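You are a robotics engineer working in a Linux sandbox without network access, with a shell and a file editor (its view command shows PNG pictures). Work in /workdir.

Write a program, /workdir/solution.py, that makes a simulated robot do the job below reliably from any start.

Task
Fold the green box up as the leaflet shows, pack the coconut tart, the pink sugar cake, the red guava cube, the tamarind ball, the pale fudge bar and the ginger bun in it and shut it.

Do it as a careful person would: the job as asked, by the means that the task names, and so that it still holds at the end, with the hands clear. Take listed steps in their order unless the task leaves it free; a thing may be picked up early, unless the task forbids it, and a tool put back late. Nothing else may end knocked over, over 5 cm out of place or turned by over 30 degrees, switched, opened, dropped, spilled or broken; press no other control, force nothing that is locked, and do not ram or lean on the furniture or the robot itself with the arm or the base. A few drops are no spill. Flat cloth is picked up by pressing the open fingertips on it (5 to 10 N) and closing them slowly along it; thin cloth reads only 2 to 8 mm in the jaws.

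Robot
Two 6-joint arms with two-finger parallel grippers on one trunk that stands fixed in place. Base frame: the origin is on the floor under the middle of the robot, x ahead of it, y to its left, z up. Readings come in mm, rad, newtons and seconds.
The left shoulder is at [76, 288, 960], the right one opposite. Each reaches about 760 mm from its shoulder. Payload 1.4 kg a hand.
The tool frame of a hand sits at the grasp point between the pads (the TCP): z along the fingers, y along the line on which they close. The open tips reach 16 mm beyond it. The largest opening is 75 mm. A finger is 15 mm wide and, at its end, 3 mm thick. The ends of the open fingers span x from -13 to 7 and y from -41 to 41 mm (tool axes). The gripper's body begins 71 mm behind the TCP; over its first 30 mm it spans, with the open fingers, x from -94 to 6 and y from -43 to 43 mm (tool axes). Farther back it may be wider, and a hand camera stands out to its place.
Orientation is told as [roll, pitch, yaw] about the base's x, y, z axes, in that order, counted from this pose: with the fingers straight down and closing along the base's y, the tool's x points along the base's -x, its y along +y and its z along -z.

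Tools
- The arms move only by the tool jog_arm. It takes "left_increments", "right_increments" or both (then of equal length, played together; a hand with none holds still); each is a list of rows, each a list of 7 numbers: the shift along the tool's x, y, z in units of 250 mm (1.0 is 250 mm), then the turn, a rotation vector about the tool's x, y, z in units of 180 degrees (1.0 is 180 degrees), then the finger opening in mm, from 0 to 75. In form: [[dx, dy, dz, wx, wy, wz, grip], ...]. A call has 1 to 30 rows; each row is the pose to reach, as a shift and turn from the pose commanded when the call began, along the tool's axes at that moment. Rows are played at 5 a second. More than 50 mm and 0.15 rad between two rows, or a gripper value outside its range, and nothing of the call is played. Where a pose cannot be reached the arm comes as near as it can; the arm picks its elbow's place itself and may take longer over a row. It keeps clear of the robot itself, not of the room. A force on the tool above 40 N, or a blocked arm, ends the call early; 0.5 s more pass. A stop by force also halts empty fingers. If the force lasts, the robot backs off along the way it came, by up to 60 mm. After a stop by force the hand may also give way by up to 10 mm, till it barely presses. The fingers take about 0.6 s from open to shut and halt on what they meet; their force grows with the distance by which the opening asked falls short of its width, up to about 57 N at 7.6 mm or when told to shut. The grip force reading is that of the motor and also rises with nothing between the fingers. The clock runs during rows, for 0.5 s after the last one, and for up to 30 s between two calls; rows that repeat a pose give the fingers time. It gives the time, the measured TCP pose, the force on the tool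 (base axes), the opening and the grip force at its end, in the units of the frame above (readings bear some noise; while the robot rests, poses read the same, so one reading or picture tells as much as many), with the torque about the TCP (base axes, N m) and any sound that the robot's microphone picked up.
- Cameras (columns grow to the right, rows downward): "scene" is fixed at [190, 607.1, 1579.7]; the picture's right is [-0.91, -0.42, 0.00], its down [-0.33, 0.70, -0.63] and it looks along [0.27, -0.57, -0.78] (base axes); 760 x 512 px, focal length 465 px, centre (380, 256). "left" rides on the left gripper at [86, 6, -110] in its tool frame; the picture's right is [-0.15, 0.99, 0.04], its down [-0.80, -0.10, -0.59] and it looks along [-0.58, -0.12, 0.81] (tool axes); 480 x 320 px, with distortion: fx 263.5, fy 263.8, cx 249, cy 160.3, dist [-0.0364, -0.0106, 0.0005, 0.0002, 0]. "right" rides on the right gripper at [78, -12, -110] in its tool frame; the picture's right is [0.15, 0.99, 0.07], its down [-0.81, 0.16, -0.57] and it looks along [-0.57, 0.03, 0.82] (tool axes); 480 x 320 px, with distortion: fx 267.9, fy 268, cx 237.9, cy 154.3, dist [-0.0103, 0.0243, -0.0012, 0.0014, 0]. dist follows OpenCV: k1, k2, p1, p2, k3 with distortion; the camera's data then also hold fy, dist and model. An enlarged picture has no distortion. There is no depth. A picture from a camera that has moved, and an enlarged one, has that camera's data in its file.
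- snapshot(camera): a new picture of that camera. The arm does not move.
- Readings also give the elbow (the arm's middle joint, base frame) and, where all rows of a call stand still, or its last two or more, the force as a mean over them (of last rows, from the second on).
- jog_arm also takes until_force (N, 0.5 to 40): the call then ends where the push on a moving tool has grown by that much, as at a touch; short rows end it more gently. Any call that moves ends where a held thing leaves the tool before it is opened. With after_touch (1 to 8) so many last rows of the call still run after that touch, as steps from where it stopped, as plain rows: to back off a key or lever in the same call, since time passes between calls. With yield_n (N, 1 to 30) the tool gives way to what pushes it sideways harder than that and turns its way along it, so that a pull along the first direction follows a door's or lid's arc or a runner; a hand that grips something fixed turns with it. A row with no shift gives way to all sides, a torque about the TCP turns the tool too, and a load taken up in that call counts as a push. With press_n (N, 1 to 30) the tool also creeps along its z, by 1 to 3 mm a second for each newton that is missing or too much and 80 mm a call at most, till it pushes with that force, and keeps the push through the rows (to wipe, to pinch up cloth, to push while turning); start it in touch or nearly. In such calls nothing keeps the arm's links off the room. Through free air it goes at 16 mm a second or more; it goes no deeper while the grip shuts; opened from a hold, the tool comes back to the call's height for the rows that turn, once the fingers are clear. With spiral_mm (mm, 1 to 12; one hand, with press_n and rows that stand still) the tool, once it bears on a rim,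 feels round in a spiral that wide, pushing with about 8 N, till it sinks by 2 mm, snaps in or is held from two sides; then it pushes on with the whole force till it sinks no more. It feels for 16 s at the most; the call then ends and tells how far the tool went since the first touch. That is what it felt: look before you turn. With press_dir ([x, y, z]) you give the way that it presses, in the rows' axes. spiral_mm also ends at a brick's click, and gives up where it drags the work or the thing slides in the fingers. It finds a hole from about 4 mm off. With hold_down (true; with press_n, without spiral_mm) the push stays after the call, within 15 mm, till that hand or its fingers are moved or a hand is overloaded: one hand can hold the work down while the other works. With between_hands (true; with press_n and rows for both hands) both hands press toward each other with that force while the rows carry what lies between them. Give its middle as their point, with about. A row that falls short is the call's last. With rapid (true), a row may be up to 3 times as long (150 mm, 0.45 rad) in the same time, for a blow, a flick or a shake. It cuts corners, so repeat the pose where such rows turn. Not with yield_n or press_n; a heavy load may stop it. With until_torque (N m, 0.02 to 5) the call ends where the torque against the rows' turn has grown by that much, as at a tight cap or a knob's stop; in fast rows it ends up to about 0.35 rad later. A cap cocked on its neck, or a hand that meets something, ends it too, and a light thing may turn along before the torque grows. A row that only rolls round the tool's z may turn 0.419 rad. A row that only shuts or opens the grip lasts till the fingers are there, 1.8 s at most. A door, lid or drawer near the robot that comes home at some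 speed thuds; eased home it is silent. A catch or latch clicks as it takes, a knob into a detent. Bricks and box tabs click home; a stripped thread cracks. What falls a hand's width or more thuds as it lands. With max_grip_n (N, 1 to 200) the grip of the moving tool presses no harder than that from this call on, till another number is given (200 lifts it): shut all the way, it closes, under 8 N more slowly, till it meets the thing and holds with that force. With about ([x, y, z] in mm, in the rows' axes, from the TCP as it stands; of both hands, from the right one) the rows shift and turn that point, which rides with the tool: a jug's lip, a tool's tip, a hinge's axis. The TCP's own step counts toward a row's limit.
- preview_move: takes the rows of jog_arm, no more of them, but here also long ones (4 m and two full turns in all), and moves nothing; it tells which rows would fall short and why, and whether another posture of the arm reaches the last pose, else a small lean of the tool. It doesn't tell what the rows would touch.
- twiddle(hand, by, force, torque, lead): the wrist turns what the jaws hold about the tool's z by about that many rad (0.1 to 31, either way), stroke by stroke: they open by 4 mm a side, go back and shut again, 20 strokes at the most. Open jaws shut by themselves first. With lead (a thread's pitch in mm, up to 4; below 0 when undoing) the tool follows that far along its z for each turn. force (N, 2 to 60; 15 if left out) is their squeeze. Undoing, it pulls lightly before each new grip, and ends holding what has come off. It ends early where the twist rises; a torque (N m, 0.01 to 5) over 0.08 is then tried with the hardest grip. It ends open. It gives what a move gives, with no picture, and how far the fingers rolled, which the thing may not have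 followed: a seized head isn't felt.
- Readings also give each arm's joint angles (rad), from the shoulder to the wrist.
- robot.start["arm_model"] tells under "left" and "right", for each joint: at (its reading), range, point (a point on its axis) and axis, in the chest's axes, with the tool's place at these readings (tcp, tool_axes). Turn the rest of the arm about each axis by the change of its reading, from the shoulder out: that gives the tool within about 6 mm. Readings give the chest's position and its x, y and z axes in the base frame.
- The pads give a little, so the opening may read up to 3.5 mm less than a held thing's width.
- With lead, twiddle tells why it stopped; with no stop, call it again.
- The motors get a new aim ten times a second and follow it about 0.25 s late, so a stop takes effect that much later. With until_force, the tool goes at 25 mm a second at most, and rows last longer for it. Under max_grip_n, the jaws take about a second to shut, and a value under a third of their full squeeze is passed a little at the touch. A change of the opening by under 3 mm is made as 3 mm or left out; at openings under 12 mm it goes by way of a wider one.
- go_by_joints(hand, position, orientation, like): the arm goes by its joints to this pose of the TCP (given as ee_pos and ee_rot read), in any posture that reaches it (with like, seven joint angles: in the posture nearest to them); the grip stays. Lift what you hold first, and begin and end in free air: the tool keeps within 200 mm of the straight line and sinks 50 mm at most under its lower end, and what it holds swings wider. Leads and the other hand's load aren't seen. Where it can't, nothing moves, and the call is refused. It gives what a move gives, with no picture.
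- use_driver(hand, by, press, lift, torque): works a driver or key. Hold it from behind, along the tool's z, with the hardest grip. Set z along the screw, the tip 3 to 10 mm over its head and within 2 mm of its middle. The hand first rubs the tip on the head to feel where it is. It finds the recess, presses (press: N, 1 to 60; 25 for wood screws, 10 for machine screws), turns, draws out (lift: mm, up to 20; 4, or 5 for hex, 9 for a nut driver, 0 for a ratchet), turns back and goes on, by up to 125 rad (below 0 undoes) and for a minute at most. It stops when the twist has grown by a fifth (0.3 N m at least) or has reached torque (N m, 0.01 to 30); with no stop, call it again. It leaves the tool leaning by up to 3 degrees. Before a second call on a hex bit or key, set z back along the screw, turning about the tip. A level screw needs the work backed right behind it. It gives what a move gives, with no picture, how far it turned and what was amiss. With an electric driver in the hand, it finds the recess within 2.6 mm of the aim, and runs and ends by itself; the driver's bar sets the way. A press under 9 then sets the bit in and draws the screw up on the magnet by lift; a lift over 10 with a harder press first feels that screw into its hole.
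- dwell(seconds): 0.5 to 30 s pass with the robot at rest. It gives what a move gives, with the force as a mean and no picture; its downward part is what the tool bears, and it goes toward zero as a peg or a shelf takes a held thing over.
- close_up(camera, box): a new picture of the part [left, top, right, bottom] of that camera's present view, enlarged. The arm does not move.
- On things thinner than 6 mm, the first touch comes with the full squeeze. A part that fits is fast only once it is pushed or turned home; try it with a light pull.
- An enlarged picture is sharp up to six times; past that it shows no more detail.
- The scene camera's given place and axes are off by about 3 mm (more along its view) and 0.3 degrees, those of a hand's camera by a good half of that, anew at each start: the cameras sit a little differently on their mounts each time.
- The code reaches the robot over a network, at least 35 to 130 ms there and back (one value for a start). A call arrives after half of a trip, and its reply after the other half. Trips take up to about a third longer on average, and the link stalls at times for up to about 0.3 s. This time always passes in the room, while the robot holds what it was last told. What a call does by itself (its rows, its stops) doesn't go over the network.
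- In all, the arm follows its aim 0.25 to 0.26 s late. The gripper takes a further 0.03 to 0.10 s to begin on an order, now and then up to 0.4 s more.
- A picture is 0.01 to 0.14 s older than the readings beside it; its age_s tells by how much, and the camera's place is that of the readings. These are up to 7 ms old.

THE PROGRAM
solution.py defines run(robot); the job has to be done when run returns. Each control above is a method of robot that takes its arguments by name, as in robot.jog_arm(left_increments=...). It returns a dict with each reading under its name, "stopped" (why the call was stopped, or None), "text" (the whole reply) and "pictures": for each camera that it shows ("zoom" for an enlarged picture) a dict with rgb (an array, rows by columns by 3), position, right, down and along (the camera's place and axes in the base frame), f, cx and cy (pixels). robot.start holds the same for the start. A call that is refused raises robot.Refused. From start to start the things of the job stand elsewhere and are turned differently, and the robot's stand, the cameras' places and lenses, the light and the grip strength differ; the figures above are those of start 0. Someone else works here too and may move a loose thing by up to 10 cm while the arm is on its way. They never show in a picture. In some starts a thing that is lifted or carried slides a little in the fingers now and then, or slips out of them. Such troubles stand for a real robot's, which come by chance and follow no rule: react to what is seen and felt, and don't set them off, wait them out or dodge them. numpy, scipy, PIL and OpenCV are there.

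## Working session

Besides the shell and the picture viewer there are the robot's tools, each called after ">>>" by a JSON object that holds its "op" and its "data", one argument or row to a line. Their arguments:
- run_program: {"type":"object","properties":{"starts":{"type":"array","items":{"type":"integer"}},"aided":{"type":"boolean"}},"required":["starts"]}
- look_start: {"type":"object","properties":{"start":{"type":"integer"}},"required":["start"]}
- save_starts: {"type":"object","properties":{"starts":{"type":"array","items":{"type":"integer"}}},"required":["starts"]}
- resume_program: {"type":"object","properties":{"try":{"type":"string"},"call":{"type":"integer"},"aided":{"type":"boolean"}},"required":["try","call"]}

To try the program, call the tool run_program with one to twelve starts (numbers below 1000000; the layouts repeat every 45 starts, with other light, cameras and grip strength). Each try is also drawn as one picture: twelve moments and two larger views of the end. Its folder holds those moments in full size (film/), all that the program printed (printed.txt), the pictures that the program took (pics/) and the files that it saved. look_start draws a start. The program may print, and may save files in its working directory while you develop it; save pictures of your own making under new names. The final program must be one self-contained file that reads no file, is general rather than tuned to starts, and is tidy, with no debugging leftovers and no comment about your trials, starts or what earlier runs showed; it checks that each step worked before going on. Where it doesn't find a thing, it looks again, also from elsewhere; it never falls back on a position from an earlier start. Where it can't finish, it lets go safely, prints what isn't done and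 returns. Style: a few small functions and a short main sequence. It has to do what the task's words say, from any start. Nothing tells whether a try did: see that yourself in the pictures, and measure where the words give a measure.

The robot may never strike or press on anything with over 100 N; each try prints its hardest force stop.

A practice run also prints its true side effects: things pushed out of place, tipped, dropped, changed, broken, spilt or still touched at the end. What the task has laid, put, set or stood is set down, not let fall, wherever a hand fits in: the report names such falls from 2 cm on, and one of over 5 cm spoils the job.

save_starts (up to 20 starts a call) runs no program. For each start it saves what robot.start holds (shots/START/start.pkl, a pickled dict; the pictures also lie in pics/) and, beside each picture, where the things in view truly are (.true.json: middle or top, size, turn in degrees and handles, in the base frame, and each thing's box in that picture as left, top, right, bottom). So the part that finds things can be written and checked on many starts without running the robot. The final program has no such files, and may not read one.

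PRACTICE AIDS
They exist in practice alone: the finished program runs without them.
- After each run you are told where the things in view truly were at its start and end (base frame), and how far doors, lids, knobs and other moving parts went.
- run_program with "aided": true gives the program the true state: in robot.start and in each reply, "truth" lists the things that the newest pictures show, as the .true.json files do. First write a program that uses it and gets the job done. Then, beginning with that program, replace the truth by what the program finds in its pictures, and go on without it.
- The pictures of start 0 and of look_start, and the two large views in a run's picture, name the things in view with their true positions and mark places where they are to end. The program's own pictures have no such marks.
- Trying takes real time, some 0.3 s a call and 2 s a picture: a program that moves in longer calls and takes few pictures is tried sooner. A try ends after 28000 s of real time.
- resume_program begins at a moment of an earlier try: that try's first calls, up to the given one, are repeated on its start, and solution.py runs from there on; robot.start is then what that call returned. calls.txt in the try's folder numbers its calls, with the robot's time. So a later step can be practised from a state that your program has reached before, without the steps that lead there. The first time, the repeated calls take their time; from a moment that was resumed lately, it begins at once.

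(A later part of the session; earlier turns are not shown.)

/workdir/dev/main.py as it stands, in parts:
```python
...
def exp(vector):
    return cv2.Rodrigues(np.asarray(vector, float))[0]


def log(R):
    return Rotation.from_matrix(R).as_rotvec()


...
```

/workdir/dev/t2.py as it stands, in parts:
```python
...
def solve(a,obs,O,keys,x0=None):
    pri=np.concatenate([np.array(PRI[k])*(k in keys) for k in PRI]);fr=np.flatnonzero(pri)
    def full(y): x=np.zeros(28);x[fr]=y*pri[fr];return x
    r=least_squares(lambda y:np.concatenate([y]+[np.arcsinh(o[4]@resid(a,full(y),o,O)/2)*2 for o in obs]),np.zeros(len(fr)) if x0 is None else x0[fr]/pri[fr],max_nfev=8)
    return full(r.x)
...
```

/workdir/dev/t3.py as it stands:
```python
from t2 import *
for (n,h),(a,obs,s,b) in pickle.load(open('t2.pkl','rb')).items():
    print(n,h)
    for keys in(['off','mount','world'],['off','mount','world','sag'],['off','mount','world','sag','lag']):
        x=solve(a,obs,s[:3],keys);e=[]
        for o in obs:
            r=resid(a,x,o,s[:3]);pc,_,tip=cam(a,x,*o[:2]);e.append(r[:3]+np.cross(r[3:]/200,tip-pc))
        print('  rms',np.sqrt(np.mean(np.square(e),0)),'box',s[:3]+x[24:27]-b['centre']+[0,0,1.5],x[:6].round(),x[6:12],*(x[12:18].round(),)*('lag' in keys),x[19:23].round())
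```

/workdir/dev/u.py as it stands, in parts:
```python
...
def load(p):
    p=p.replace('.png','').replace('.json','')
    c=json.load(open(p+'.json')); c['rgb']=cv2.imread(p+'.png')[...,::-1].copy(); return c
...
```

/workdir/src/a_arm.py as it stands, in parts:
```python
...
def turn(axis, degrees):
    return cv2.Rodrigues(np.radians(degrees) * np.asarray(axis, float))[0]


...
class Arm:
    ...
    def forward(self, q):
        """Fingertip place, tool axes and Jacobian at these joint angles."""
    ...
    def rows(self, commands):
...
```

```bash
cd /workdir/dev && cat fold.py steps.py ex.py
```

```text
from core import *


class Place(namedtuple("Place", "origin yaw")):
    """Where the box is: the table under the middle of its base, with y toward the lid."""

    @property
    def R(self):
        return turn(Z, self.yaw)

    def at(self, x, y, z=0.0):
        return self.origin + self.R @ [x, y, z]


def upright(camera):
    """Tool axes with the fingers straight down and the hand's camera on this side."""
    return np.column_stack([camera, np.cross(camera, Z), -Z])


class Crease:
    """Hand poses across one crease. Tilt leans the hand the way that the panel folds."""

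    def __init__(self, place, hinge, out, camera):
        self.hinge, self.out = place.at(*hinge), place.R @ out
        self.level = upright(place.R @ camera)

    def way(self, u, z, tilt, grip, press=0.0, lever=0.0):
        R = turn(np.cross(self.out, Z), tilt) @ self.level
        return Way(self.hinge + u * self.out + z * Z, R, grip, -press * Z, lever * self.level[:, 1] @ self.out)

    def straddle(self, inside, tilt, width, z=3.0, press=0.0):
        """The inner fingertip is this far inside the crease."""
        u, rise = polar(tilt) * width / 2
        return self.way(u - inside, z + rise, tilt, width, press, -width / 2)

    def pinch(self, angle, radius, grip=0.0, z=2.0):
        u, rise = radius * polar(angle)
        return self.way(u, z + rise, angle - 90, grip)


def most(arm, way_at, values):
    """The first of the values whose way point is within reach."""
    for value in values:
        if arm.solve(way_at(value)) is not None:
            return value
    raise Trouble("out of reach")


def grip(arm, opening, force=200, wait=0.6):
    arm.go(arm.way._replace(grip=opening), speed=999, wait=wait, max_grip_n=force)


DEBUG = lambda *a, **k: None


def stroke(arm, crease, width, rest, dip=-3.5, top=10):
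    """Pin the card with one fingertip and lever the panel's edge up with the other. Gives its new rest angle."""
    inside = 69 - width * polar(rest)[0]
    land = crease.straddle(inside, -6, 75, z=7, press=4)
    arm.settle(crease.straddle(inside, -6, 75, z=22))
    arm.go(land._replace(force=0 * Z), land._replace(lever=-land.lever),
           crease.straddle(inside, dip, 75, press=27)._replace(lever=0.3 * land.lever), speed=30)
    grip(arm, 0, 19, 1.0)
    DEBUG("shut w%.1f S%.0f" % (arm.width, arm.squeeze))
    span = arm.width
    way = crease.straddle(min(inside, inside + span - 67), top, span)
    arm.go(way._replace(grip=0, force=-27 * (Z + 0.2 * crease.out)), speed=40, wait=4)
    DEBUG("top w%.1f S%.0f" % (arm.width, arm.squeeze))
    held = arm.width > width + 3
    grip(arm, 75)
    arm.go(arm.way._replace(force=0 * Z), crease.straddle(inside, 0, 75, z=45))
    angle = rest + np.degrees(span * polar(top + 2)[1] / width)
    return min(0.58 * angle, angle - 14) if held else rest


def catch(arm, crease, width, rest):
    """Take a raised panel by its faces. Gives the radius at which it is held."""
    def outer(u, z, tilt, span):
        return crease.way(*([u, z] - polar(tilt) * span / 2), tilt, span)
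    edge, top = width * polar(rest)
    tilt = most(arm, lambda t: outer(edge + 20, 4, t - 3, 50), range(int(np.clip(rest - 60, -25, 0)), 10, 3))
    z = max(4, 3 + top / 2 + 17 * polar(tilt)[1])
    arm.swing(outer(edge + 25, top + 35, tilt, 55))
    arm.settle(outer(edge + 14, z + 6, tilt, 55))
    DEBUG("pre")
    arm.go(outer(edge + 8, z, tilt, 45), outer(0.65 * edge + 3, z, tilt, 20), speed=40)
    arm.go(outer(0.3 * edge, width / 2, tilt, 0), speed=999, wait=0.6, max_grip_n=200)
    DEBUG("catch")
    if not 1 < arm.width < 5:
        raise Trouble("missed")
    return (arm.pose()[0][2] - crease.hinge[2] - 2) / polar(tilt)[0]


def follow(arm, path, push, limit, ahead=4):
    """Push along a dense path, with the force raised until the card gives way.

    The force of each way point is the unit direction to push in."""
    points, here, aside = np.array([way.p for way in path]), 0, 0 * Z
    for _ in range(len(path)):
        aim, normal = path[min(here + ahead, len(path) - 1)], path[here].force
        aside = aside - normal * (aside @ normal)
        arm.go(aim._replace(force=push * normal + aside), speed=60)
        p = arm.pose()[0]
        here = int(np.linalg.norm(points - p, axis=1).argmin())
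        DEBUG("%d/%d f%.1f s%.1f" % (here, len(path), push, np.linalg.norm(aside)))
        if here >= len(path) - 2:
            return push
        aside += 0.08 * (points[here] - p)
        push = np.clip(push + 0.17 * (aim.p - p) @ normal, 0, limit)
    raise Trouble("the card does not give way")
from ex import *
import fold
PAN={'left side':((-106.5,20),-X,Y,42.5),'right side':((106.5,20),X,Y,42.5),'left lid wing':((-101.7,212),-X,-Y,35),'right lid wing':((101.7,212),X,-Y,35),'lid flap':((-25,277.5),Y,-X,35),'inner wall':((0,-131.3),-Y,-X,40.5)}
def ang(x,n):
    for cam in('left','scene','right'):
        a=parts(x.r.snapshot(camera=cam)).get(n)
        if a is not None: return a
def cre(P,n): return Crease(P,*PAN[n][:3])
def raise_(x,n,need):
    fold.DEBUG=lambda t:print(t,ang(x,n),end=' | ');x.L.swing(cre(x.look(),n).straddle(30,-6,75,z=70))
    for k in range(10):
        rest=ang(x,n) or 0;print('rest',rest)
        if rest>=need: return rest
        try: print('est %.0f'%stroke(x.L,cre(x.look(),n),PAN[n][3],rest),end=' ')
        except Trouble as e: print(e);free(x.L)
def over(x,n,rest,to=None,then=None,top=155):
    L=x.L;P=x.look();c=cre(P,n);fold.DEBUG=lambda t:None
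    r=catch(L,c,PAN[n][3],rest);print('r',r)
    L.go(c.pinch(90,r),speed=80)
    if to: c=cre(to,n);L.go(c.pinch(90,r,z=4),speed=80)
    a=most(L,lambda a:c.pinch(a+3,r),range(top,80,-2))
    L.go(*(c.pinch(b,r) for b in np.linspace(90,a,4)),speed=70,wait=10);print(n,a,ang(x,n))
    b=max(.59*a,88)
    L.go(*(c.pinch(b,r) for b in np.linspace(a,b,4)),speed=100)
    if then: c=cre(then,n);L.go(c.pinch(b,r,z=4),speed=80)
    L.settle(c.pinch(b,r),4)
    grip(L,60);L.go(c.pinch(b,80,60));print('off',ang(x,n))
def free(L):
    w=L.way._replace(grip=75,force=0*Z);L.go(w,w._replace(p=w.p+80*Z),max_grip_n=200)
def lean(direction,t,side):
    """Fingers leaning along `direction` (closing line in the upright plane)."""
    d=np.array([*polar(direction),0]);return turn(np.cross(d,Z),t)@upright(side*np.cross(d,Z))
def park(x,zoom=True):
    L=x.L
    L.go(L.way._replace(p=L.way.p+Z*max(0,x.O[2]+130-L.way.p[2])))
    L.swing(home(L,-.3))
    L.swing(home(L,-1.6))
    if zoom: pic(x)
def unpark(x):
    x.L.swing(home(x.L,-.3))
def pic(x,at=(0,40),s=150):
    from lib0 import proj
    c=x.r.snapshot(camera='scene')['pictures']['scene'];u,v=proj(c,x.look().at(*at))
    v=min(v,512-s*2/3)
    x.r.close_up(camera='scene',box=[int(u-s),int(v-s*2/3),int(u+s),int(v+s*2/3)])
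def ears(x):
    L,R=x.L,x.R;P=x.look();Rr=lean(P.yaw+88,45,-1)
    R.swing(Way(np.array([300,0,950.]),Rr,0))
    for sx,nm in((-1,'left'),(1,'right')):
      H=lambda z,f=0:Way(P.at(-sx*75,-155,z),Rr,0,-f*Z)
      R.swing(H(70));R.settle(H(15),4);R.go(H(3),H(3,10),speed=30)
      for sy,n in((-1,nm+' front ear'),(1,nm+' back ear')):
        def at(a,g,z=29,r=35):
            c,s=polar(a);d=np.array([-sx*s,sy*c,0]);return Way(P.at(*(r*d+[sx*108.5,sy*78,z])),upright(P.R@d*sx),g)
        L.swing(at(0,36,90));L.settle(at(0,36,52),3);L.settle(at(0,36),3);grip(L,0);x.st('pinch',n,nm+' side')
        L.go(*(at(a,0) for a in range(15,151,15)),speed=130,wait=8);x.st('held',n,nm+' side')
        L.go(at(120,0),at(88,0),speed=130);grip(L,30);L.go(at(88,30,90));x.st('off',n,nm+' side')
      R.go(H(3),H(70))
    R.go(Way(P.at(-40,-330,120),Rr,0))
def home(a,j): return Way(*a.forward(np.array([j,0.0,1.75,1.25,1.57,0])+a.offset)[:2],a.way.grip)
def carry(x,n,rest,to,r=27):
    L=x.L;c=cre(x.look(),n)
    L.swing(c.pinch(rest,100,45));L.settle(c.pinch(rest,55,45),3);L.go(c.pinch(rest,r,45));grip(L,0)
    L.go(c.pinch(rest,r,z=5));c=cre(to,n);L.go(c.pinch(rest,r,z=5),speed=80);L.settle(c.pinch(rest,r),4)
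    grip(L,45);L.go(c.pinch(rest,100,45));print(x.look())
def pitched(P,way,th,pivot=(0,81.5,0)):
    T=turn(P.R@X,-th);o=P.at(*pivot);return way._replace(p=o+T@(way.p-o),R=T@way.R)
FW=('front wall','wall top','inner wall','left front ear','right front ear','left side','right side')
def angs(x,names=FW):
    a={}
    for cam in('scene','left','right'):
        a={**parts(x.r.snapshot(camera=cam)),**a}
        if all(n in a for n in names): break
    return [a.get(n) for n in names]
def brief(x,h,names):
    def f(tag):
        a=x.L if h=='left' else x.R;p,R=a.pose();t=parts(x.r.snapshot(camera=h))
        print(tag,'e',*(x.B.T@(p-a.way.p)).round().astype(int),'r',*np.degrees(x.B.T@log(R@a.way.R.T)).round().astype(int),'F',*(x.B.T@a.reply[h+'_force']).round().astype(int),'|',*(t.get(n) for n in names))
    fold.DEBUG=f;return f
def hold(P,a,z=18,g=0,up=0):
    w=pitched(P,Way(P.at(0,-77.8,z),P.R@turn(Y,-22)@upright(-X),g),a);return w._replace(p=w.p+up*Z)
def prop(P,a,r=125,back=0): return Way(P.at(-25,81.5-r*polar(a)[0]-back,r*polar(a)[1]-4),lean(P.yaw+75,68,-1),0)
def lidway(P,b,l,t,off=0,f=0,dr=0):
    d=max(0,109-t-b-l);c,s=27*polar(d)
    y,z=[81.5,1.5]+43.5*polar(b)+(154-c+dr)*polar(b+l)+(4+s+off)*polar(b+l-90)
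    return Way(P.at(0,y,z),P.R@turn(X,-t)@turn(Y,-15-max(0,t)/3)@upright(-X),0,f*P.R@[0,*polar(b+l+90+d)])
from core import *
import pickle,os,copy
from lib0 import parts,boxpose
np.set_printoptions(linewidth=200,suppress=True,precision=1)
OFF0=[[-5.1,1.1,10.4,-17.4,-2.8,23.7],[16.6,-15.4,41.9,-78.9,-3.9,45.8]]
def _key(r): return '/workdir/states/%s_%s.pkl'%(r['t'],'_'.join(str(v) for v in r['left_ee_pos']+r['right_ee_pos']))
Arm.__getstate__=lambda s:{**s.__dict__,'robot':None,'reply':{k:v for k,v in s.reply.items() if k not in('pictures','truth')}}
_play=Arm.play
EXTRA={}
def play(s,*a):
    try: _play(s,*a)
    finally: pickle.dump(({s.name:s,s.other.name:s.other},EXTRA),open(_key(s.reply),'wb'))
Arm.play=play
def arms(robot):
    if robot.start['t']==0:
        L,R=Arm(robot,'left'),Arm(robot,'right');L.other,R.other=R,L
        for a,o in zip((L,R),OFF0): a.offset=np.array(o)/1000;a.way=Way(*a.pose(),75)
        return L,R
    v=lambda f:np.array(os.path.basename(f)[:-4].split('_'),float)
    k=v(_key(robot.start));f=min(os.listdir('/workdir/states'),key=lambda f:np.abs(v(f)-k).sum());d=np.abs(v(f)-k).sum()
    if d>1: print('STATE OFF',d.round(1))
    A,e=pickle.load(open('/workdir/states/'+f,'rb'));EXTRA.update(e)
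    for a in A.values():
        a.robot=robot
        if not hasattr(a,'nudge'): a.nudge=np.zeros(6);a.lead=np.array([[-4, -25, -19, -14, -13, -13], [4, 23, 10, 15, 14, 12]])/1000
    return A['left'],A['right']
class Ex:
    def __init__(s,robot):
        s.r=robot;s.L,s.R=arms(robot);s.O=np.array([0,0,736.3]);s.loc()
    def loc(s):
        c,y,t=boxpose(s.r.snapshot(camera='scene'));s.B=turn(Z,y);s.yaw=y;s.O[:2]=c[:2]-s.B[:2,1]*81.5*(1-polar(t)[0])
    def W(s,*p): return s.O+s.B@np.array(p,float)
    def st(s,tag,*names,h='left',cam=None):
        a=s.L if h=='left' else s.R;p,R=a.pose();B=s.B;ex=[]
        if names:
            r=s.r.snapshot(camera=cam or h);ex=[[parts(r).get(n) for n in names]]
            try:c,y,t=boxpose(r);ex+=[(B.T@(c-s.O)).round(),y,t]
            except: pass
        print(tag,B.T@(p-s.O),'e',B.T@(p-a.way.p),np.degrees(B.T@log(R@a.way.R.T)),'F',(B.T@a.reply[h+'_force']).round(),a.width,a.squeeze,*ex)
    def frame(s,sd):
        s.H=s.W(sd*106.5,0,0);s.out=s.B@[sd,0,0];s.R0=s.B@turn(Z,-90)@DOWN
    def T(s,t): return turn(np.cross(s.out,Z),t)@s.R0
    def pt(s,v): return s.H+s.out*v[0]+Z*v[1]
    def I(s,a,t,w,P=0,z=3,k=1,g=None): return Way(s.pt(np.array([-a,z])+polar(t)*w/2),s.T(t),w if g is None else g,-P*Z,-k*w/2*np.sign(s.R0[:,1]@s.out))
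    def P(s,al,r,g,P=0,z=0): return Way(s.pt(r*polar(al)+[0,z]),s.T(al-90),g,-P*Z)
from fold import *
def _look(s):
    s.loc()
    if abs((s.yaw+150)%360-180)>90: s.yaw=(s.yaw+360)%360-180;s.B=turn(Z,s.yaw)
    return Place(s.O.copy(),s.yaw)
Ex.look=_look
```

```bash
cd /workdir/dev && cat cal1.py cal2.py; python3 t3.py
```

```text
from u import *
import lib0,pickle
from lib0 import rz,rod,ori,Kin,joints,logR
from scipy.optimize import least_squares
from scipy.ndimage import map_coordinates,gaussian_filter1d
np.set_printoptions(linewidth=200,suppress=True,precision=1)
HALF=[(0,-171.8),(40.7,-171.8),(42.5,-174.7),(73.5,-174.7),(75.3,-171.8),(100,-171.8),(103,-125),(106.5,-124.6),(106.5,-78),(109.3,-78),(109.3,-133.3),(137.2,-133.3),(147.2,-113.5),(147.2,-78),(149,-78),(149,79.5),(147.2,79.5),(147.2,109.5),(137.2,129.2),(109.3,129.2),(109.3,79.5),(106.2,82),(106.2,126),(102.5,126),(102.5,131.8),(109,134),(115,138),(124,148.5),(136.6,169.7),(136.6,257.7),(102.5,271.3),(102.5,277.6),(97,277.6),(85.2,312.3),(0,312.3)]
OUT=np.array(HALF+[(-x,y) for x,y in HALF[-2:0:-1]])
def samples(step=5):
    P=[];T=[]
    for a,b in zip(OUT,np.roll(OUT,-1,0)):
        L=np.linalg.norm(b-a);t=(b-a)/L
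        if L<9: continue
        for s in np.linspace(3,L-3,max(2,int(L/step))):
            p=a+t*s;n=np.array([t[1],-t[0]])
            if cv2.pointPolygonTest(OUT.astype(np.float32),tuple(p+n*8),True)>-6: continue
            P.append([*p,0]);T.append([*n,0])
    return np.array(P),np.array(T)
SP,SN=samples()
def green(rgb):
    f=rgb.astype(np.float32)+3
    lr=np.log(f[...,1]/f[...,0]);k=np.exp(np.median(lr[(lr<.25)&(f[...,1]>70)]))
    return cv2.GaussianBlur(f[...,1]-k*f[...,0],(0,0),.8)
def moved(c,x):
    d=dict(c);R=rod(x[3:]/200);d['position']=np.array(c['position'])+x[:3]
    for k in('right','down','along'):d[k]=R@np.array(c[k])
    return d
FING=np.array([(7,0,17),(-5,0,17),(7,3,17),(-5,3,17),(9,0,-55),(9,26,-50),(-90,26,-47),(-90,0,-47)])
def handmask(c,p,R,g=75):
    m=np.zeros(c['rgb'].shape[:2],np.uint8)
    for s in(1,-1):
        uv=proj(c,p+((FING+[0,g/2,0])*[1,s,1])@R.T);cv2.fillConvexPoly(m,cv2.convexHull(uv.astype(np.int32)),1)
    m[260:]=1
    return cv2.dilate(m,np.ones((15,15)))
def fit(c,P,N,mask):
    G=green(c['rgb']);x=np.zeros(6);mask=mask.copy();mask[:2]=mask[-2:]=1;mask[:,:2]=mask[:,-2:]=1
    T=np.cross(N,[0,0,1])
    for w in(25,16,10,6,4,4):
        d=moved(c,x);uv=proj(d,P);t=proj(d,P+T)-uv;n=np.c_[t[:,1],-t[:,0]];n/=np.linalg.norm(n,axis=1)[:,None]
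        n*=np.sign(((proj(d,P+N)-uv)*n).sum(1))[:,None]
        v=P-d['position'];front=(v@d['along'])/np.linalg.norm(v,axis=1)>.6
        s=np.arange(-w,w+.1,.25);q=uv[:,None]+s[None,:,None]*n[:,None]-.5
        prof=map_coordinates(G,[q[...,1],q[...,0]],order=1);bad=map_coordinates(mask,[q[...,1],q[...,0]],order=0,cval=1)
        g=-gaussian_filter1d(prof,3,axis=1,order=1)*4*(bad==0);k=g.argmax(1);st=g.max(1)
        ok=front&(st>4)&(k>1)&(k<len(s)-2)&(bad[:,len(s)//2-8:len(s)//2+8].max(1)==0)
        if ok.sum()<20: return None
        tgt=uv+s[k][:,None]*n
        f=lambda x:np.r_[((proj(moved(c,x),P[ok])-tgt[ok])*n[ok]).sum(1),x*.02]
        r=least_squares(f,x,loss='cauchy',f_scale=w/8);x=r.x
    return x,ok.sum(),np.median(np.abs(r.fun)),r.jac.T@r.jac,tgt[ok],P[ok],n[ok]
if __name__=='__main__':
  res={}
  for run in('006_start0','006_start2'):
    st,log=pickle.load(open(f'/workdir/runs/{run}/log.pkl','rb'));ims=[]
    for i,(h,cmd,r) in enumerate(log):
        if not r['pictures']: continue
        rd=log[i-1][2];c=r['pictures'][h]
        try: O,yaw,_=lib0.boxpose(r)
        except: continue
        B=rz(yaw);O=np.array(O)+[0,0,1.5]
        p=np.array(rd[h+'_ee_pos']);R=ori(rd[h+'_ee_rot'])
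        m=handmask(c,p,R)
        o=fit(c,O+SP@B.T,SN@B.T,m)
        if o is None: continue
        x=o[0];dR=rod(x[3:]/200);tip=p+16*R[:,2];dt=c['position']+x[:3]+dR@(tip-c['position'])-tip
        sd=np.sqrt(np.diag(np.linalg.inv(o[3])))*.5
        if sd.max()<2.5 and run[-1]=='0':print(h[0],o[1],round(o[2],2),sd.max().round(1),'tip',dt,'rot',np.degrees(x[3:]/200),'tool',R.T@dt,np.degrees(R.T@x[3:]/200))
        res.setdefault((run,h),[]).append(dict(c={k:v for k,v in c.items() if k!='rgb'},rd=rd,cmd=cmd,o=o,O=O,yaw=yaw))
        im=c['rgb'].copy();im[m>0]//=2
        for u in o[4]:cv2.circle(im,tuple(u.astype(int)),1,(255,0,0),-1)
        ims.append(im)
    if run[-1]=='0': save('/tmp/m.png',np.vstack([np.hstack(ims[k*12:k*12+4]) for k in range(3)]))
  pickle.dump(res,open('cal1.pkl','wb'))
from cal1 import *
res=pickle.load(open('cal1.pkl','rb'))
for (run,h),L in res.items():
    st=pickle.load(open(f'/workdir/shots/{run[-1]}/start.pkl','rb'));K=Kin(st,h)
    rows=[]
    for d in L:
        o=d['o'];sd=np.sqrt(np.diag(np.linalg.inv(o[3])))*.5
        rr=((proj(moved(d['c'],o[0]),o[5])-o[4])*o[6]).sum(1)
        if sd.max()>5 or np.median(np.abs(rr))>.3: continue
        rd=d['rd'];p=np.array(rd[h+'_ee_pos']);R=ori(rd[h+'_ee_rot']);q=joints(rd,h)
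        qc=K.ik(*d['cmd'],q)[0]
        _,_,J,P,A=K.fk(q,True);c=d['c']['position']
        Jc=np.vstack([np.cross(A,c-P).T,A.T*200])
        M=np.zeros((6,6));M[:3,:3]=R;M[3:,3:]=R
        com=[(P[1]+P[2])/2,(P[2]+P[3])/2,P[3],p+R@[-44,0,-160],p+R@[-40,0,-90]];ms=[1.4,1,.3,.4,.7];first=[1,2,2,3,5]
        tau=np.array([sum(np.cross(cm-P[j],[0,0,-9.81*m/1000])@A[j] for cm,m,f in zip(com,ms,first) if j<=f) for j in range(6)])
        Wm=np.zeros((6,4));Wm[:3,:3]=np.eye(3);Wm[:,3]=np.r_[np.cross([0,0,1],c-d['O'])/200,0,0,1]
        tip=p+16*R[:,2]
        rows.append(dict(off=Jc/1000,mount=M,sag=Jc*tau/1000,play=Jc*np.tanh(tau/.03)/1000,dirn=Jc*np.tanh((qc-q)/.006)/1000,world=Wm,y=o[0],H=np.linalg.inv(np.linalg.inv(o[3])*.5+np.eye(6)*.1),arm=tip-c))
    print(run,h,len(rows))
    pri=dict(off=40,mount=1.5,sag=10,play=10,dirn=10,world=.7)
    for keys in(['off','mount','world'],['off','mount','world','sag'],['off','mount','world','play'],['off','mount','world','dirn'],['off','mount','world','sag','play','dirn']):
        As=[np.hstack([r[k] for k in keys]) for r in rows];pr=np.concatenate([[pri[k]]*rows[0][k].shape[1] for k in keys])
        w=np.ones(len(rows))
        for it in range(8):
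            x=np.linalg.solve(sum(ww*a.T@r['H']@a for a,r,ww in zip(As,rows,w))+np.diag(pr**-2.),sum(ww*a.T@r['H']@r['y'] for a,r,ww in zip(As,rows,w)))
            e=[r['y']-a@x for a,r in zip(As,rows)];chi=np.array([ee@r['H']@ee for ee,r in zip(e,rows)]);w=1/(1+chi/20)
        te=np.array([ee[:3]+np.cross(ee[3:]/200,r['arm']) for ee,r in zip(e,rows)])
        print('  ',keys[3:],'chi',np.median(chi).round(1),'tip',np.median(np.abs(te),0),x[:12],x[16:])
0 left
  rms [2.  1.7 2.7] box [ 1.3 -0.4 -1.9] [ -8.   7.   6. -15.  -7.  19.] [-3.6 -1.6  2.   0.1  0.2  0. ] [0. 0. 0. 0.]
  rms [2.  1.6 2.6] box [ 0.8 -0.2 -3.7] [ -8.  -3.  13. -22.  -6.  20.] [-3.9 -1.4  2.3 -0.1  0.2  0. ] [ 22.   8. 100. -16.]
  rms [2.1 1.8 2.5] box [ 0.7  0.2 -2.6] [ -9.  -9.  14. -16.  -6.  19.] [-4.  -1.4  3.  -0.   0.1  0. ] [ 2.  1.  2. -1.  1. -4.] [30. -4. 55. -5.]
0 right
  rms [3.6 1.6 2. ] box [16.   6.2 -6.1] [  3.  30. -13. -73.  -7.  30.] [-0.9 -0.7 -1.   0.5 -0.4  0. ] [0. 0. 0. 0.]
  rms [3.5 1.6 1.7] box [14.   4.8 -2.3] [  4. -11.  -2. -72.  -7.  31.] [-1.4 -1.1 -1.2  0.3 -0.4  0.1] [60. -4. 60.  5.]
  rms [3.4 1.5 1.6] box [14.3  4.5 -1.7] [  3.  -7.  -1. -67.  -8.  29.] [-1.3 -0.8 -0.4  0.5 -0.4  0. ] [ 0.  3.  3.  1. -2. -3.] [ 46. -12.  41.  -0.]
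2 left
  rms [1.7 1.  1.6] box [-11.6   2.3   0.1] [-7.  3.  9. 40. 19. 48.] [-2.2 -1.3 -0.3 -0.2  0.5  0. ] [0. 0. 0. 0.]
  rms [1.5 1.1 1.5] box [-12.    2.5   0.8] [ -7. -11.   9.  42.  20.  48.] [-2.6 -1.1  0.3 -0.2  0.4  0. ] [ 25.   6.  96. -37.]
  rms [1.4 1.1 1.4] box [-12.    2.6   1. ] [ -8. -13.   7.  45.  20.  47.] [-2.9 -1.7  0.9 -0.4  0.4  0. ] [2. 1. 2. 0. 2. 1.] [30.  8. 88. -7.]
2 right
  rms [4.7 2.1 2.5] box [-14.5  -6.9  -0.5] [ -15.   46.  -47.  134.   21. -103.] [ 1.1  0.6  4.2  0.5  0.6 -0.1] [0. 0. 0. 0.]
  rms [5.  2.  2.4] box [-16.3  -7.8   1.4] [ -13.   24.  -41.  134.   22. -102.] [ 0.8  0.3  3.7  0.4  0.5 -0.1] [29. 10.  4. -2.]
  rms [5.1 1.8 2.4] box [-16.7  -8.4   0.8] [ -13.   26.  -38.  131.   22. -101.] [ 1.3  0.1  3.6  0.6  0.4 -0.1] [2. 1. 2. 3. 0. 0.] [26.  8. 11. -5.]
11 left
  rms [1.4 1.4 1.5] box [-8.6  5.2 -0. ] [ -7.   1.  24.  12.  12. -30.] [-2.4 -3.9 -3.9  0.2  0.1  0.2] [0. 0. 0. 0.]
  rms [1.2 1.3 1.3] box [-8.2  5.3 -1.8] [ -7.  -4.  15.  12.  12. -30.] [-1.9 -3.4 -2.   0.2  0.   0.1] [ 16.  20. 112.  83.]
  rms [1.  1.2 1. ] box [-7.8  5.2 -0.3] [ -6.  -7.   8.  22.  14. -30.] [-2.1 -2.9 -0.9  0.4 -0.1  0.1] [-0.  0.  1. -3. -2. -8.] [17. 25. 84. 77.]
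11 right
  rms [1.6 1.2 1.1] box [-7.7  1.8 -0.3] [ -7.   7.  10.  13. -14.  36.] [-1.7  1.5 -1.7  0.6  0.2 -0. ] [0. 0. 0. 0.]
  rms [1.6 1.2 1.2] box [-7.   2.1 -0.9] [ -7.  11.   9.  12. -15.  35.] [-1.7  1.5 -1.2  0.6  0.2 -0. ] [-5. -7. 40. -4.]
  rms [1.2 1.  0.9] box [-6.   2.  -0.4] [ -7.   5.   5.  15. -14.  33.] [-1.6  0.6  0.3  0.1  0.2 -0. ] [-1. -0.  0. -1. -1. -9.] [ 2. -2. 45.  6.]
14 left
  rms [1.  1.1 1.3] box [-2.7  1.   0.9] [-9. -3. -5. 21. -4. 43.] [-2.  -2.7  4.1 -0.  -0.1  0.1] [0. 0. 0. 0.]
  rms [0.9 1.  1. ] box [-2.9  1.2  1.9] [ -9. -12.  -7.  20.  -5.  42.] [-2.2 -2.7  3.2  0.  -0.   0.1] [  26.    7.   32. -118.]
  rms [0.8 0.8 0.9] box [-3.1  1.   0.6] [-9. -5. -3. 15. -4. 42.] [-2.3 -2.4  2.4  0.2 -0.3  0.1] [1. 1. 0. 2. 3. 3.] [ 20.   3.  40. -92.]
14 right
  rms [1.6 1.1 1.2] box [-4.5  1.5 -3.3] [  1.  22. -11.  31.  16. -61.] [ 2.4 -1.8  1.7  1.  -0.2  0. ] [0. 0. 0. 0.]
  rms [1.6 1.1 1.2] box [-5.7  0.2 -1.8] [  2.   4.  -8.  37.  17. -60.] [ 2.3 -1.8  1.7  0.9 -0.2  0. ] [ 18.  16. -60.  23.]
  rms [1.5 0.9 1.1] box [-5.8 -0.3 -1.8] [  1.  -1.  -3.  32.  18. -62.] [ 2.1 -1.8  1.6  0.7 -0.2  0. ] [2. 1. 2. 3. 2. 4.] [ 26.  11. -14.  10.]
```

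```bash
cd /workdir/dev && cat > t4.py <<'E'
from t2 import *
D=pickle.load(open('t2.pkl','rb'))
for (n,h),(a,obs,s,b) in D.items():
    O=np.array(b['centre'])-[0,0,1.5]
    print(n,h,'scene err',s[:3]-O,round(s[3]-b['yaw'],2))
    if (n,h) not in((2,'right'),(0,'right')): continue
    T=turn(Z,b['yaw']-s[3])
    for q,sense,p,R,W,sd in obs:
        p,R=O+T@(p-s[:3]),T@R
        Rt=R@a.eye_axes.T;tip=p-Rt@a.eye
        p0,R0,_=a.forward(q)
        print('  q',q,'sd %.1f'%sd,'tip',tip-p0,'rot',np.degrees(log(Rt@R0.T)),'tool',R0.T@(tip-p0),np.degrees(log(R0.T@Rt)))
E
python3 t4.py
```

```text
0 left scene err [ 3.1  2.3 -2.7] 0.01
0 right scene err [ 3.1  2.3 -2.7] 0.01
  q [ 1.1  0.6  1.8 -0.1  1.7 -1.9] sd 5.8 tip [-13.9   6.5   6.4] rot [ 3.9 -0.5 -1.3] tool [-12.3  -8.1  -7.8] [3.2 0.9 2.5]
  q [0.7 1.1 0.6 1.4 1.3 1.8] sd 8.8 tip [ 6.3  3.  -3.4] rot [ 2.3 -2.2 -2.6] tool [-1.5  6.7  3.6] [-3.8  0.8  1.5]
  q [ 0.5  0.6  1.3  0.9  1.2 -0.3] sd 3.2 tip [-3.9  7.6  3. ] rot [ 1.8 -2.2 -2.3] tool [-3.8  8.2  0.5] [ 1.3 -3.3  1.2]
  q [ 1.3  1.1  0.9  1.1  2.1 -1.9] sd 6.7 tip [-12.2  10.2  -3.7] rot [ 3.7 -0.7 -2. ] tool [-12.4 -10.   -3.3] [2.3 0.5 3.6]
  q [ 0.3 -0.   1.8  0.9  1.4 -1.2] sd 3.3 tip [-2.   6.3  8.1] rot [ 2.1 -3.1 -1.6] tool [-8.6 -0.4 -6. ] [ 3.6 -1.5  1.1]
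  q [ 0.6  0.4  1.5  1.   1.2 -1.1] sd 2.8 tip [-2.9  8.   5.1] rot [ 2.3 -2.7 -1.9] tool [-9.8  0.9 -1.2] [ 3.7 -1.6  0.6]
  q [ 0.8  1.   0.9  0.9  1.2 -1.2] sd 2.7 tip [-4.9  6.6  2.2] rot [ 2.3 -1.8 -2.3] tool [-8.2  1.8  1.3] [ 3.4 -1.2  1.1]
  q [0.8 0.5 1.5 0.8 1.8 1.5] sd 8.0 tip [-4.2  9.9  4.2] rot [ 2.7 -1.8 -1.6] tool [ 8.9  5.8 -4.4] [-2.8 -0.1  2.3]
  q [0.8 0.6 1.1 1.1 1.2 0.3] sd 9.1 tip [-4.5  9.5  0.7] rot [ 2.6 -1.5 -2.5] tool [-1.4  9.4  4.5] [-0.6 -3.6  1.3]
  q [0.4 0.8 1.5 0.6 0.8 1.8] sd 5.4 tip [-9.2  2.5  3.7] rot [ 1.  -2.8 -0.7] tool [ 6.5 -7.8  0.3] [-2.6  0.2 -1.6]
  q [ 0.9  0.8  1.   1.1  1.4 -0.2] sd 2.6 tip [-6.3 11.4 -0.5] rot [ 2.9 -1.4 -2.7] tool [-6.9 10.2  4.2] [ 0.8 -3.6  2.1]
  q [ 1.   0.3  2.   0.2  1.7 -1.8] sd 3.2 tip [-10.6   7.6   6.1] rot [ 3.5 -0.3 -1.9] tool [-11.1  -7.1  -5.8] [2.9 0.4 2.7]
  q [ 0.9  0.3  1.9  0.4  1.9 -1.7] sd 2.0 tip [-10.7  13.3   6.4] rot [ 4.4 -1.3 -0.7] tool [-13.7  -9.   -8. ] [ 3.9 -0.5  2.5]
  q [0.7 0.7 1.3 0.7 1.4 1.1] sd 8.1 tip [-8.2  7.8  5.2] rot [ 2.5 -2.4 -1.4] tool [10.1  6.5 -3.3] [-3.1 -1.9  0.8]
  q [ 0.3  0.6  2.2 -0.2  0.9  1.7] sd 7.0 tip [-8.7  0.   6.2] rot [ 0.8 -2.2 -0.8] tool [ 7.7 -4.7 -5.6] [-2.3 -0.1 -1. ]
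  q [1.1 0.8 0.9 1.1 1.7 0.5] sd 4.2 tip [-9.8 14.6 -1.6] rot [ 3.9 -1.3 -2.4] tool [ 1.4 17.4  2.7] [-1.6 -3.4  2.9]
  q [0.8 0.4 1.6 0.8 1.6 1.2] sd 6.1 tip [-5.8 10.7  4.7] rot [ 2.3 -2.  -1.7] tool [ 9.2  8.6 -3.4] [-2.7 -1.4  1.7]
2 left scene err [-2.2 -0.4 -1. ] 0.1
2 right scene err [-2.2 -0.4 -1. ] 0.1
  q [ 0.7  0.5  1.8  0.5  1.1 -0.3] sd 2.8 tip [ 10.  -15.8 -15. ] rot [-5.7  1.9  3.8] tool [ 13.2 -19.7   3.7] [-0.2  6.8 -1.9]
  q [ 0.5  0.7  1.2  0.9  1.3 -0.3] sd 2.4 tip [ -2.6 -13.1 -13.5] rot [-5.5  4.2  4.2] tool [15.8 -8.   6.9] [-1.   7.3 -3.3]
  q [0.2 0.  2.3 0.2 1.  1.8] sd 7.4 tip [  4.3   2.3 -25. ] rot [-4.   3.6  3.4] tool [-13.9  -6.4  20.4] [ 5.8 -2.3 -1.4]
  q [ 0.4  0.   1.8  0.9  1.5 -1.2] sd 3.6 tip [  3.8  -5.5 -13.4] rot [-5.   4.7  4.2] tool [ 8.5  0.5 12.3] [-5.6  3.7 -4.5]
  q [ 0.6  0.4  1.5  1.   1.3 -1.1] sd 4.5 tip [  6.8 -13.3 -13.5] rot [-5.7  3.1  4.2] tool [18.2 -2.5  8.3] [-5.4  4.4 -3.4]
  q [ 1.1  0.6  1.7  0.3  1.9 -0.8] sd 3.5 tip [ 22.2 -18.8 -19. ] rot [-9.8  0.4  3.5] tool [27.3 -4.9 20.9] [-3.7  5.8 -7.8]
  q [ 0.8  1.1  0.7  1.1  1.4 -1.2] sd 2.9 tip [-10.3 -21.2 -18.6] rot [-6.5  3.2  4.8] tool [19.6 20.5 10. ] [-6.9  3.9 -3.7]
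  q [0.8 0.5 1.4 1.  1.9 1.5] sd 9.7 tip [  4.5 -18.3 -17.8] rot [-8.6  4.8  4.1] tool [ -9.9 -15.1  18.6] [ 7.6 -0.9 -7.4]
  q [0.8 0.6 1.  1.1 1.3 0.2] sd 6.4 tip [  5.8 -21.1 -18.6] rot [-6.9  1.7  4. ] tool [ 11.  -25.5   7.2] [ 3.7  6.6 -3. ]
  q [0.4 0.7 1.5 0.7 0.9 1.7] sd 8.8 tip [ -4.2  -5.5 -15.6] rot [-3.2  2.8  4. ] tool [-12.3  -7.4   9.2] [ 5.4 -1.8 -1.3]
  q [ 0.9  0.9  0.8  1.3  1.5 -0.2] sd 2.9 tip [  0.2 -24.  -11.4] rot [-7.   3.2  4.5] tool [ 23.  -11.6   6.7] [-0.4  7.8 -4.3]
  q [0.1 0.6 1.8 0.5 0.7 1.3] sd 6.8 tip [  1.5   2.8 -17.1] rot [-2.2  2.5  3.3] tool [-10.2  -5.1  13.1] [ 4.6  0.3 -0.3]
  q [ 1.   0.4  1.9  0.5  2.  -1.7] sd 4.5 tip [ 16.  -13.9 -18.7] rot [-9.3  2.9  4.1] tool [10.7 10.5 24. ] [-6.4  0.4 -8.4]
  q [ 0.8 -0.2  2.4  0.3  1.8 -0.8] sd 2.9 tip [ 13.2 -12.6 -18.9] rot [-8.9  3.   3.5] tool [18.1 -1.6 19. ] [-4.3  5.6 -7.1]
  q [0.7 0.6 1.3 0.8 1.6 1.1] sd 7.6 tip [  4.5 -20.3 -21.2] rot [-7.5  3.3  4.5] tool [ -8.9 -24.   15.2] [ 7.3  2.  -5.5]
  q [ 0.3  0.5  2.3 -0.1  1.1  1.6] sd 5.4 tip [  1.9  -1.5 -24.2] rot [-4.5  3.6  3.6] tool [-12.4 -11.2  17.7] [ 6.4 -1.1 -1.9]
  q [0.3 0.2 1.8 0.9 0.7 0.3] sd 2.3 tip [  5.7  -4.  -12.4] rot [-3.2  2.3  3.1] tool [ -5.6 -12.2   4.7] [ 3.1  4.  -0.1]
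  q [1.  0.8 0.8 1.3 1.8 0.5] sd 2.4 tip [  8.4 -26.2 -15. ] rot [-9.2  2.   4.5] tool [ 10.4 -26.4  13.4] [ 5.2  6.2 -6.7]
11 left scene err [-0.8  6.4 -1. ] 0.14
11 right scene err [-0.8  6.4 -1. ] 0.14
14 left scene err [-1.1  7.1 -1.4] -0.34
14 right scene err [-1.1  7.1 -1.4] -0.34
```

```bash
cd /workdir/dev && cat > t5.py <<'E'
from t2 import *
D=pickle.load(open('t2.pkl','rb'))
def links(a,q):
    R,shift,out=np.eye(3),np.zeros(3),[]
    for axis,point,angle in zip(a.axes,a.points,q-a.zero):
        out.append((R,R@point+shift,R@axis))
        step=exp(axis*angle);shift,R=shift+R@(point-step@point),R@step
    return out
for (n,h),(a,obs,s,b) in D.items():
    O=np.array(b['centre'])-[0,0,1.5];T=turn(Z,b['yaw']-s[3]);rows=[]
    for q,sense,p,R,W,sd in obs:
        p,R=O+T@(p-s[:3]),T@R
        p0,R0,J=a.forward(q);c=p0+R0@a.eye
        y=np.r_[p-c,200*log(R@(R0@a.eye_axes).T)]
        Ls=links(a,q);A=np.array([l[2] for l in Ls]);P=np.array([l[1] for l in Ls])
        Jc=np.vstack([np.cross(A,c-P).T,A.T*200])/1000
        M=np.zeros((6,6));M[:3,:3]=R0;M[3:,3:]=R0*.3
        com=[(P[1]+P[2])/2,(P[2]+P[3])/2,P[3],p0+R0@[-44,0,-176],p0+R0@[-40,0,-106]];ms=[1.4,1,.3,.4,.7];first=[1,2,2,3,5]
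        tau=np.array([sum(np.cross(cm-P[j],[0,0,-9.81*m/1000])@A[j] for cm,m,f in zip(com,ms,first) if j<=f) for j in range(6)])
        Wm=np.zeros((6,4));Wm[:3,:3]=np.eye(3);Wm[:,3]=np.r_[np.cross(Z,c-O)/200,0,0,1]
        d=dict(off=Jc,mount=M,mount2=M/[1,1,1,.3,.3,.3],gain=Jc*(q-[.6*(1 if h=='right' else 0),.6,1.4,.7,1.57,0]),quad=Jc*np.cos(q-[0,.6,1.4,.7,1.57,0]),sag=Jc*tau,play=Jc*np.tanh(tau/.03),lag=Jc*sense,world=Wm,y=y,W=W,arm=p0-c)
        for j,(Rl,pl,_) in enumerate(Ls):
            d['tilt%d'%j]=np.vstack([np.cross(Rl.T,c-pl).T,Rl*200])/1000
            d['len%d'%j]=np.vstack([Rl,0*Rl])
        rows.append(d)
    pri=dict(off=60,mount=2,mount2=10,gain=50,quad=50,sag=10,play=10,lag=10,world=.5,**{'tilt%d'%j:30 for j in range(6)},**{'len%d'%j:10 for j in range(6)})
    print(n,h,end=': ')
    for ex in[[]]+[[k] for k in pri if k not in('off','mount','world')]:
        keys=['off','mount','world']+ex
        As=[r['W']@np.hstack([r[k]*pri[k] for k in keys]) for r in rows];ys=[r['W']@r['y'] for r in rows];w=np.ones(len(rows))
        for it in range(6):
            x=np.linalg.solve(sum(ww*A.T@A for A,ww in zip(As,w))+np.eye(As[0].shape[1]),sum(ww*A.T@y for A,y,ww in zip(As,ys,w)))
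            chi=np.array([((A@x-y)**2).sum() for A,y in zip(As,ys)]);w=1/(1+chi/20)
        print(*ex,'%.1f'%np.mean(np.minimum(chi,40)),end=' | ')
        if ex==['gain']: g=x[:6]*60,x[16:]*50
    print('\n    ',*g)
E
python3 t5.py
```

```text
0 left: 12.0 | mount2 11.8 | gain 6.5 | quad 9.1 | sag 9.6 | play 9.4 | lag 6.7 | tilt0 10.8 | tilt1 11.2 | tilt2 11.1 | tilt3 11.8 | tilt4 11.8 | tilt5 10.9 | len0 11.9 | len1 11.0 | len2 11.0 | len3 11.6 | len4 10.3 | len5 11.3 | 
     [-5.9  3.4  4.7  1.4 -7.2 17.9] [ -8.1   0.9  -2.2 -21.3  -2.2  -5.6]
0 right: 21.4 | mount2 20.9 | gain 15.9 | quad 20.2 | sag 17.5 | play 21.0 | lag 17.1 | tilt0 17.3 | tilt1 21.2 | tilt2 21.5 | tilt3 21.0 | tilt4 18.8 | tilt5 20.8 | len0 14.3 | len1 16.6 | len2 20.6 | len3 18.4 | len4 17.8 | len5 15.6 | 
     [ 11.4 -37.9  63.7 -79.9 -11.2  35.4] [  2.7  16.4  -9.1 -12.5 -20.4  -3.9]
2 left: 16.2 | mount2 16.2 | gain 9.4 | quad 11.3 | sag 12.0 | play 12.9 | lag 10.5 | tilt0 15.0 | tilt1 15.3 | tilt2 14.7 | tilt3 15.7 | tilt4 11.8 | tilt5 15.0 | len0 5.3 | len1 12.2 | len2 12.9 | len3 12.7 | len4 10.2 | len5 12.7 | 
     [ -7.8  27.  -47.4  76.6  20.2  43.6] [-16.3 -20.6  -8.1 -25.9  -1.8   1. ]
2 right: 28.2 | mount2 29.0 | gain 22.6 | quad 24.1 | sag 25.1 | play 28.4 | lag 23.6 | tilt0 27.6 | tilt1 28.4 | tilt2 28.4 | tilt3 27.4 | tilt4 26.0 | tilt5 28.2 | len0 14.8 | len1 23.6 | len2 28.2 | len3 24.9 | len4 25.7 | len5 25.2 | 
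     [ -16.7   87.3 -110.7  147.4   16.  -109. ] [-29.3 -28.7  -3.4   1.4  -0.2   1. ]
11 left: 26.0 | mount2 25.3 | gain 20.3 | quad 23.0 | sag 21.7 | play 25.5 | lag 11.4 | tilt0 24.5 | tilt1 25.8 | tilt2 23.6 | tilt3 24.9 | tilt4 23.9 | tilt5 25.9 | len0 20.1 | len1 23.1 | len2 25.4 | len3 24.1 | len4 24.1 | len5 23.2 | 
     [  3.   24.  -33.   49.5  11.3 -36.7] [-15.  -23.6 -10.7 -29.7  -9.6  -6.2]
11 right: 25.7 | mount2 26.0 | gain 12.8 | quad 19.8 | sag 24.2 | play 16.9 | lag 5.6 | tilt0 24.8 | tilt1 26.0 | tilt2 25.8 | tilt3 25.1 | tilt4 24.5 | tilt5 21.9 | len0 23.9 | len1 24.5 | len2 24.8 | len3 23.6 | len4 24.8 | len5 24.3 | 
     [-17.1  12.1 -13.3  27.4 -13.1  34.4] [-16.   -6.1  -3.6 -13.6 -11.1 -10.4]
14 left: 6.1 | mount2 5.7 | gain 3.3 | quad 4.3 | sag 4.4 | play 4.6 | lag 3.2 | tilt0 4.9 | tilt1 5.9 | tilt2 6.0 | tilt3 5.8 | tilt4 5.7 | tilt5 6.0 | len0 4.9 | len1 6.2 | len2 5.8 | len3 6.1 | len4 5.6 | len5 5.7 | 
     [ -8.2  12.7 -13.7  15.2  -6.2  42.1] [ -8.7 -10.1  -3.5  -1.9  13.6   1.3]
14 right: 6.9 | mount2 6.9 | gain 6.4 | quad 6.0 | sag 6.6 | play 6.6 | lag 5.3 | tilt0 6.6 | tilt1 6.6 | tilt2 6.9 | tilt3 5.4 | tilt4 6.3 | tilt5 6.8 | len0 6.1 | len1 6.6 | len2 6.6 | len3 6.9 | len4 6.6 | len5 6.7 | 
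     [ -4.   18.6 -18.2  42.7  12.4 -68.1] [-9.1  0.1  2.4  8.1 -4.5  1.9]
```

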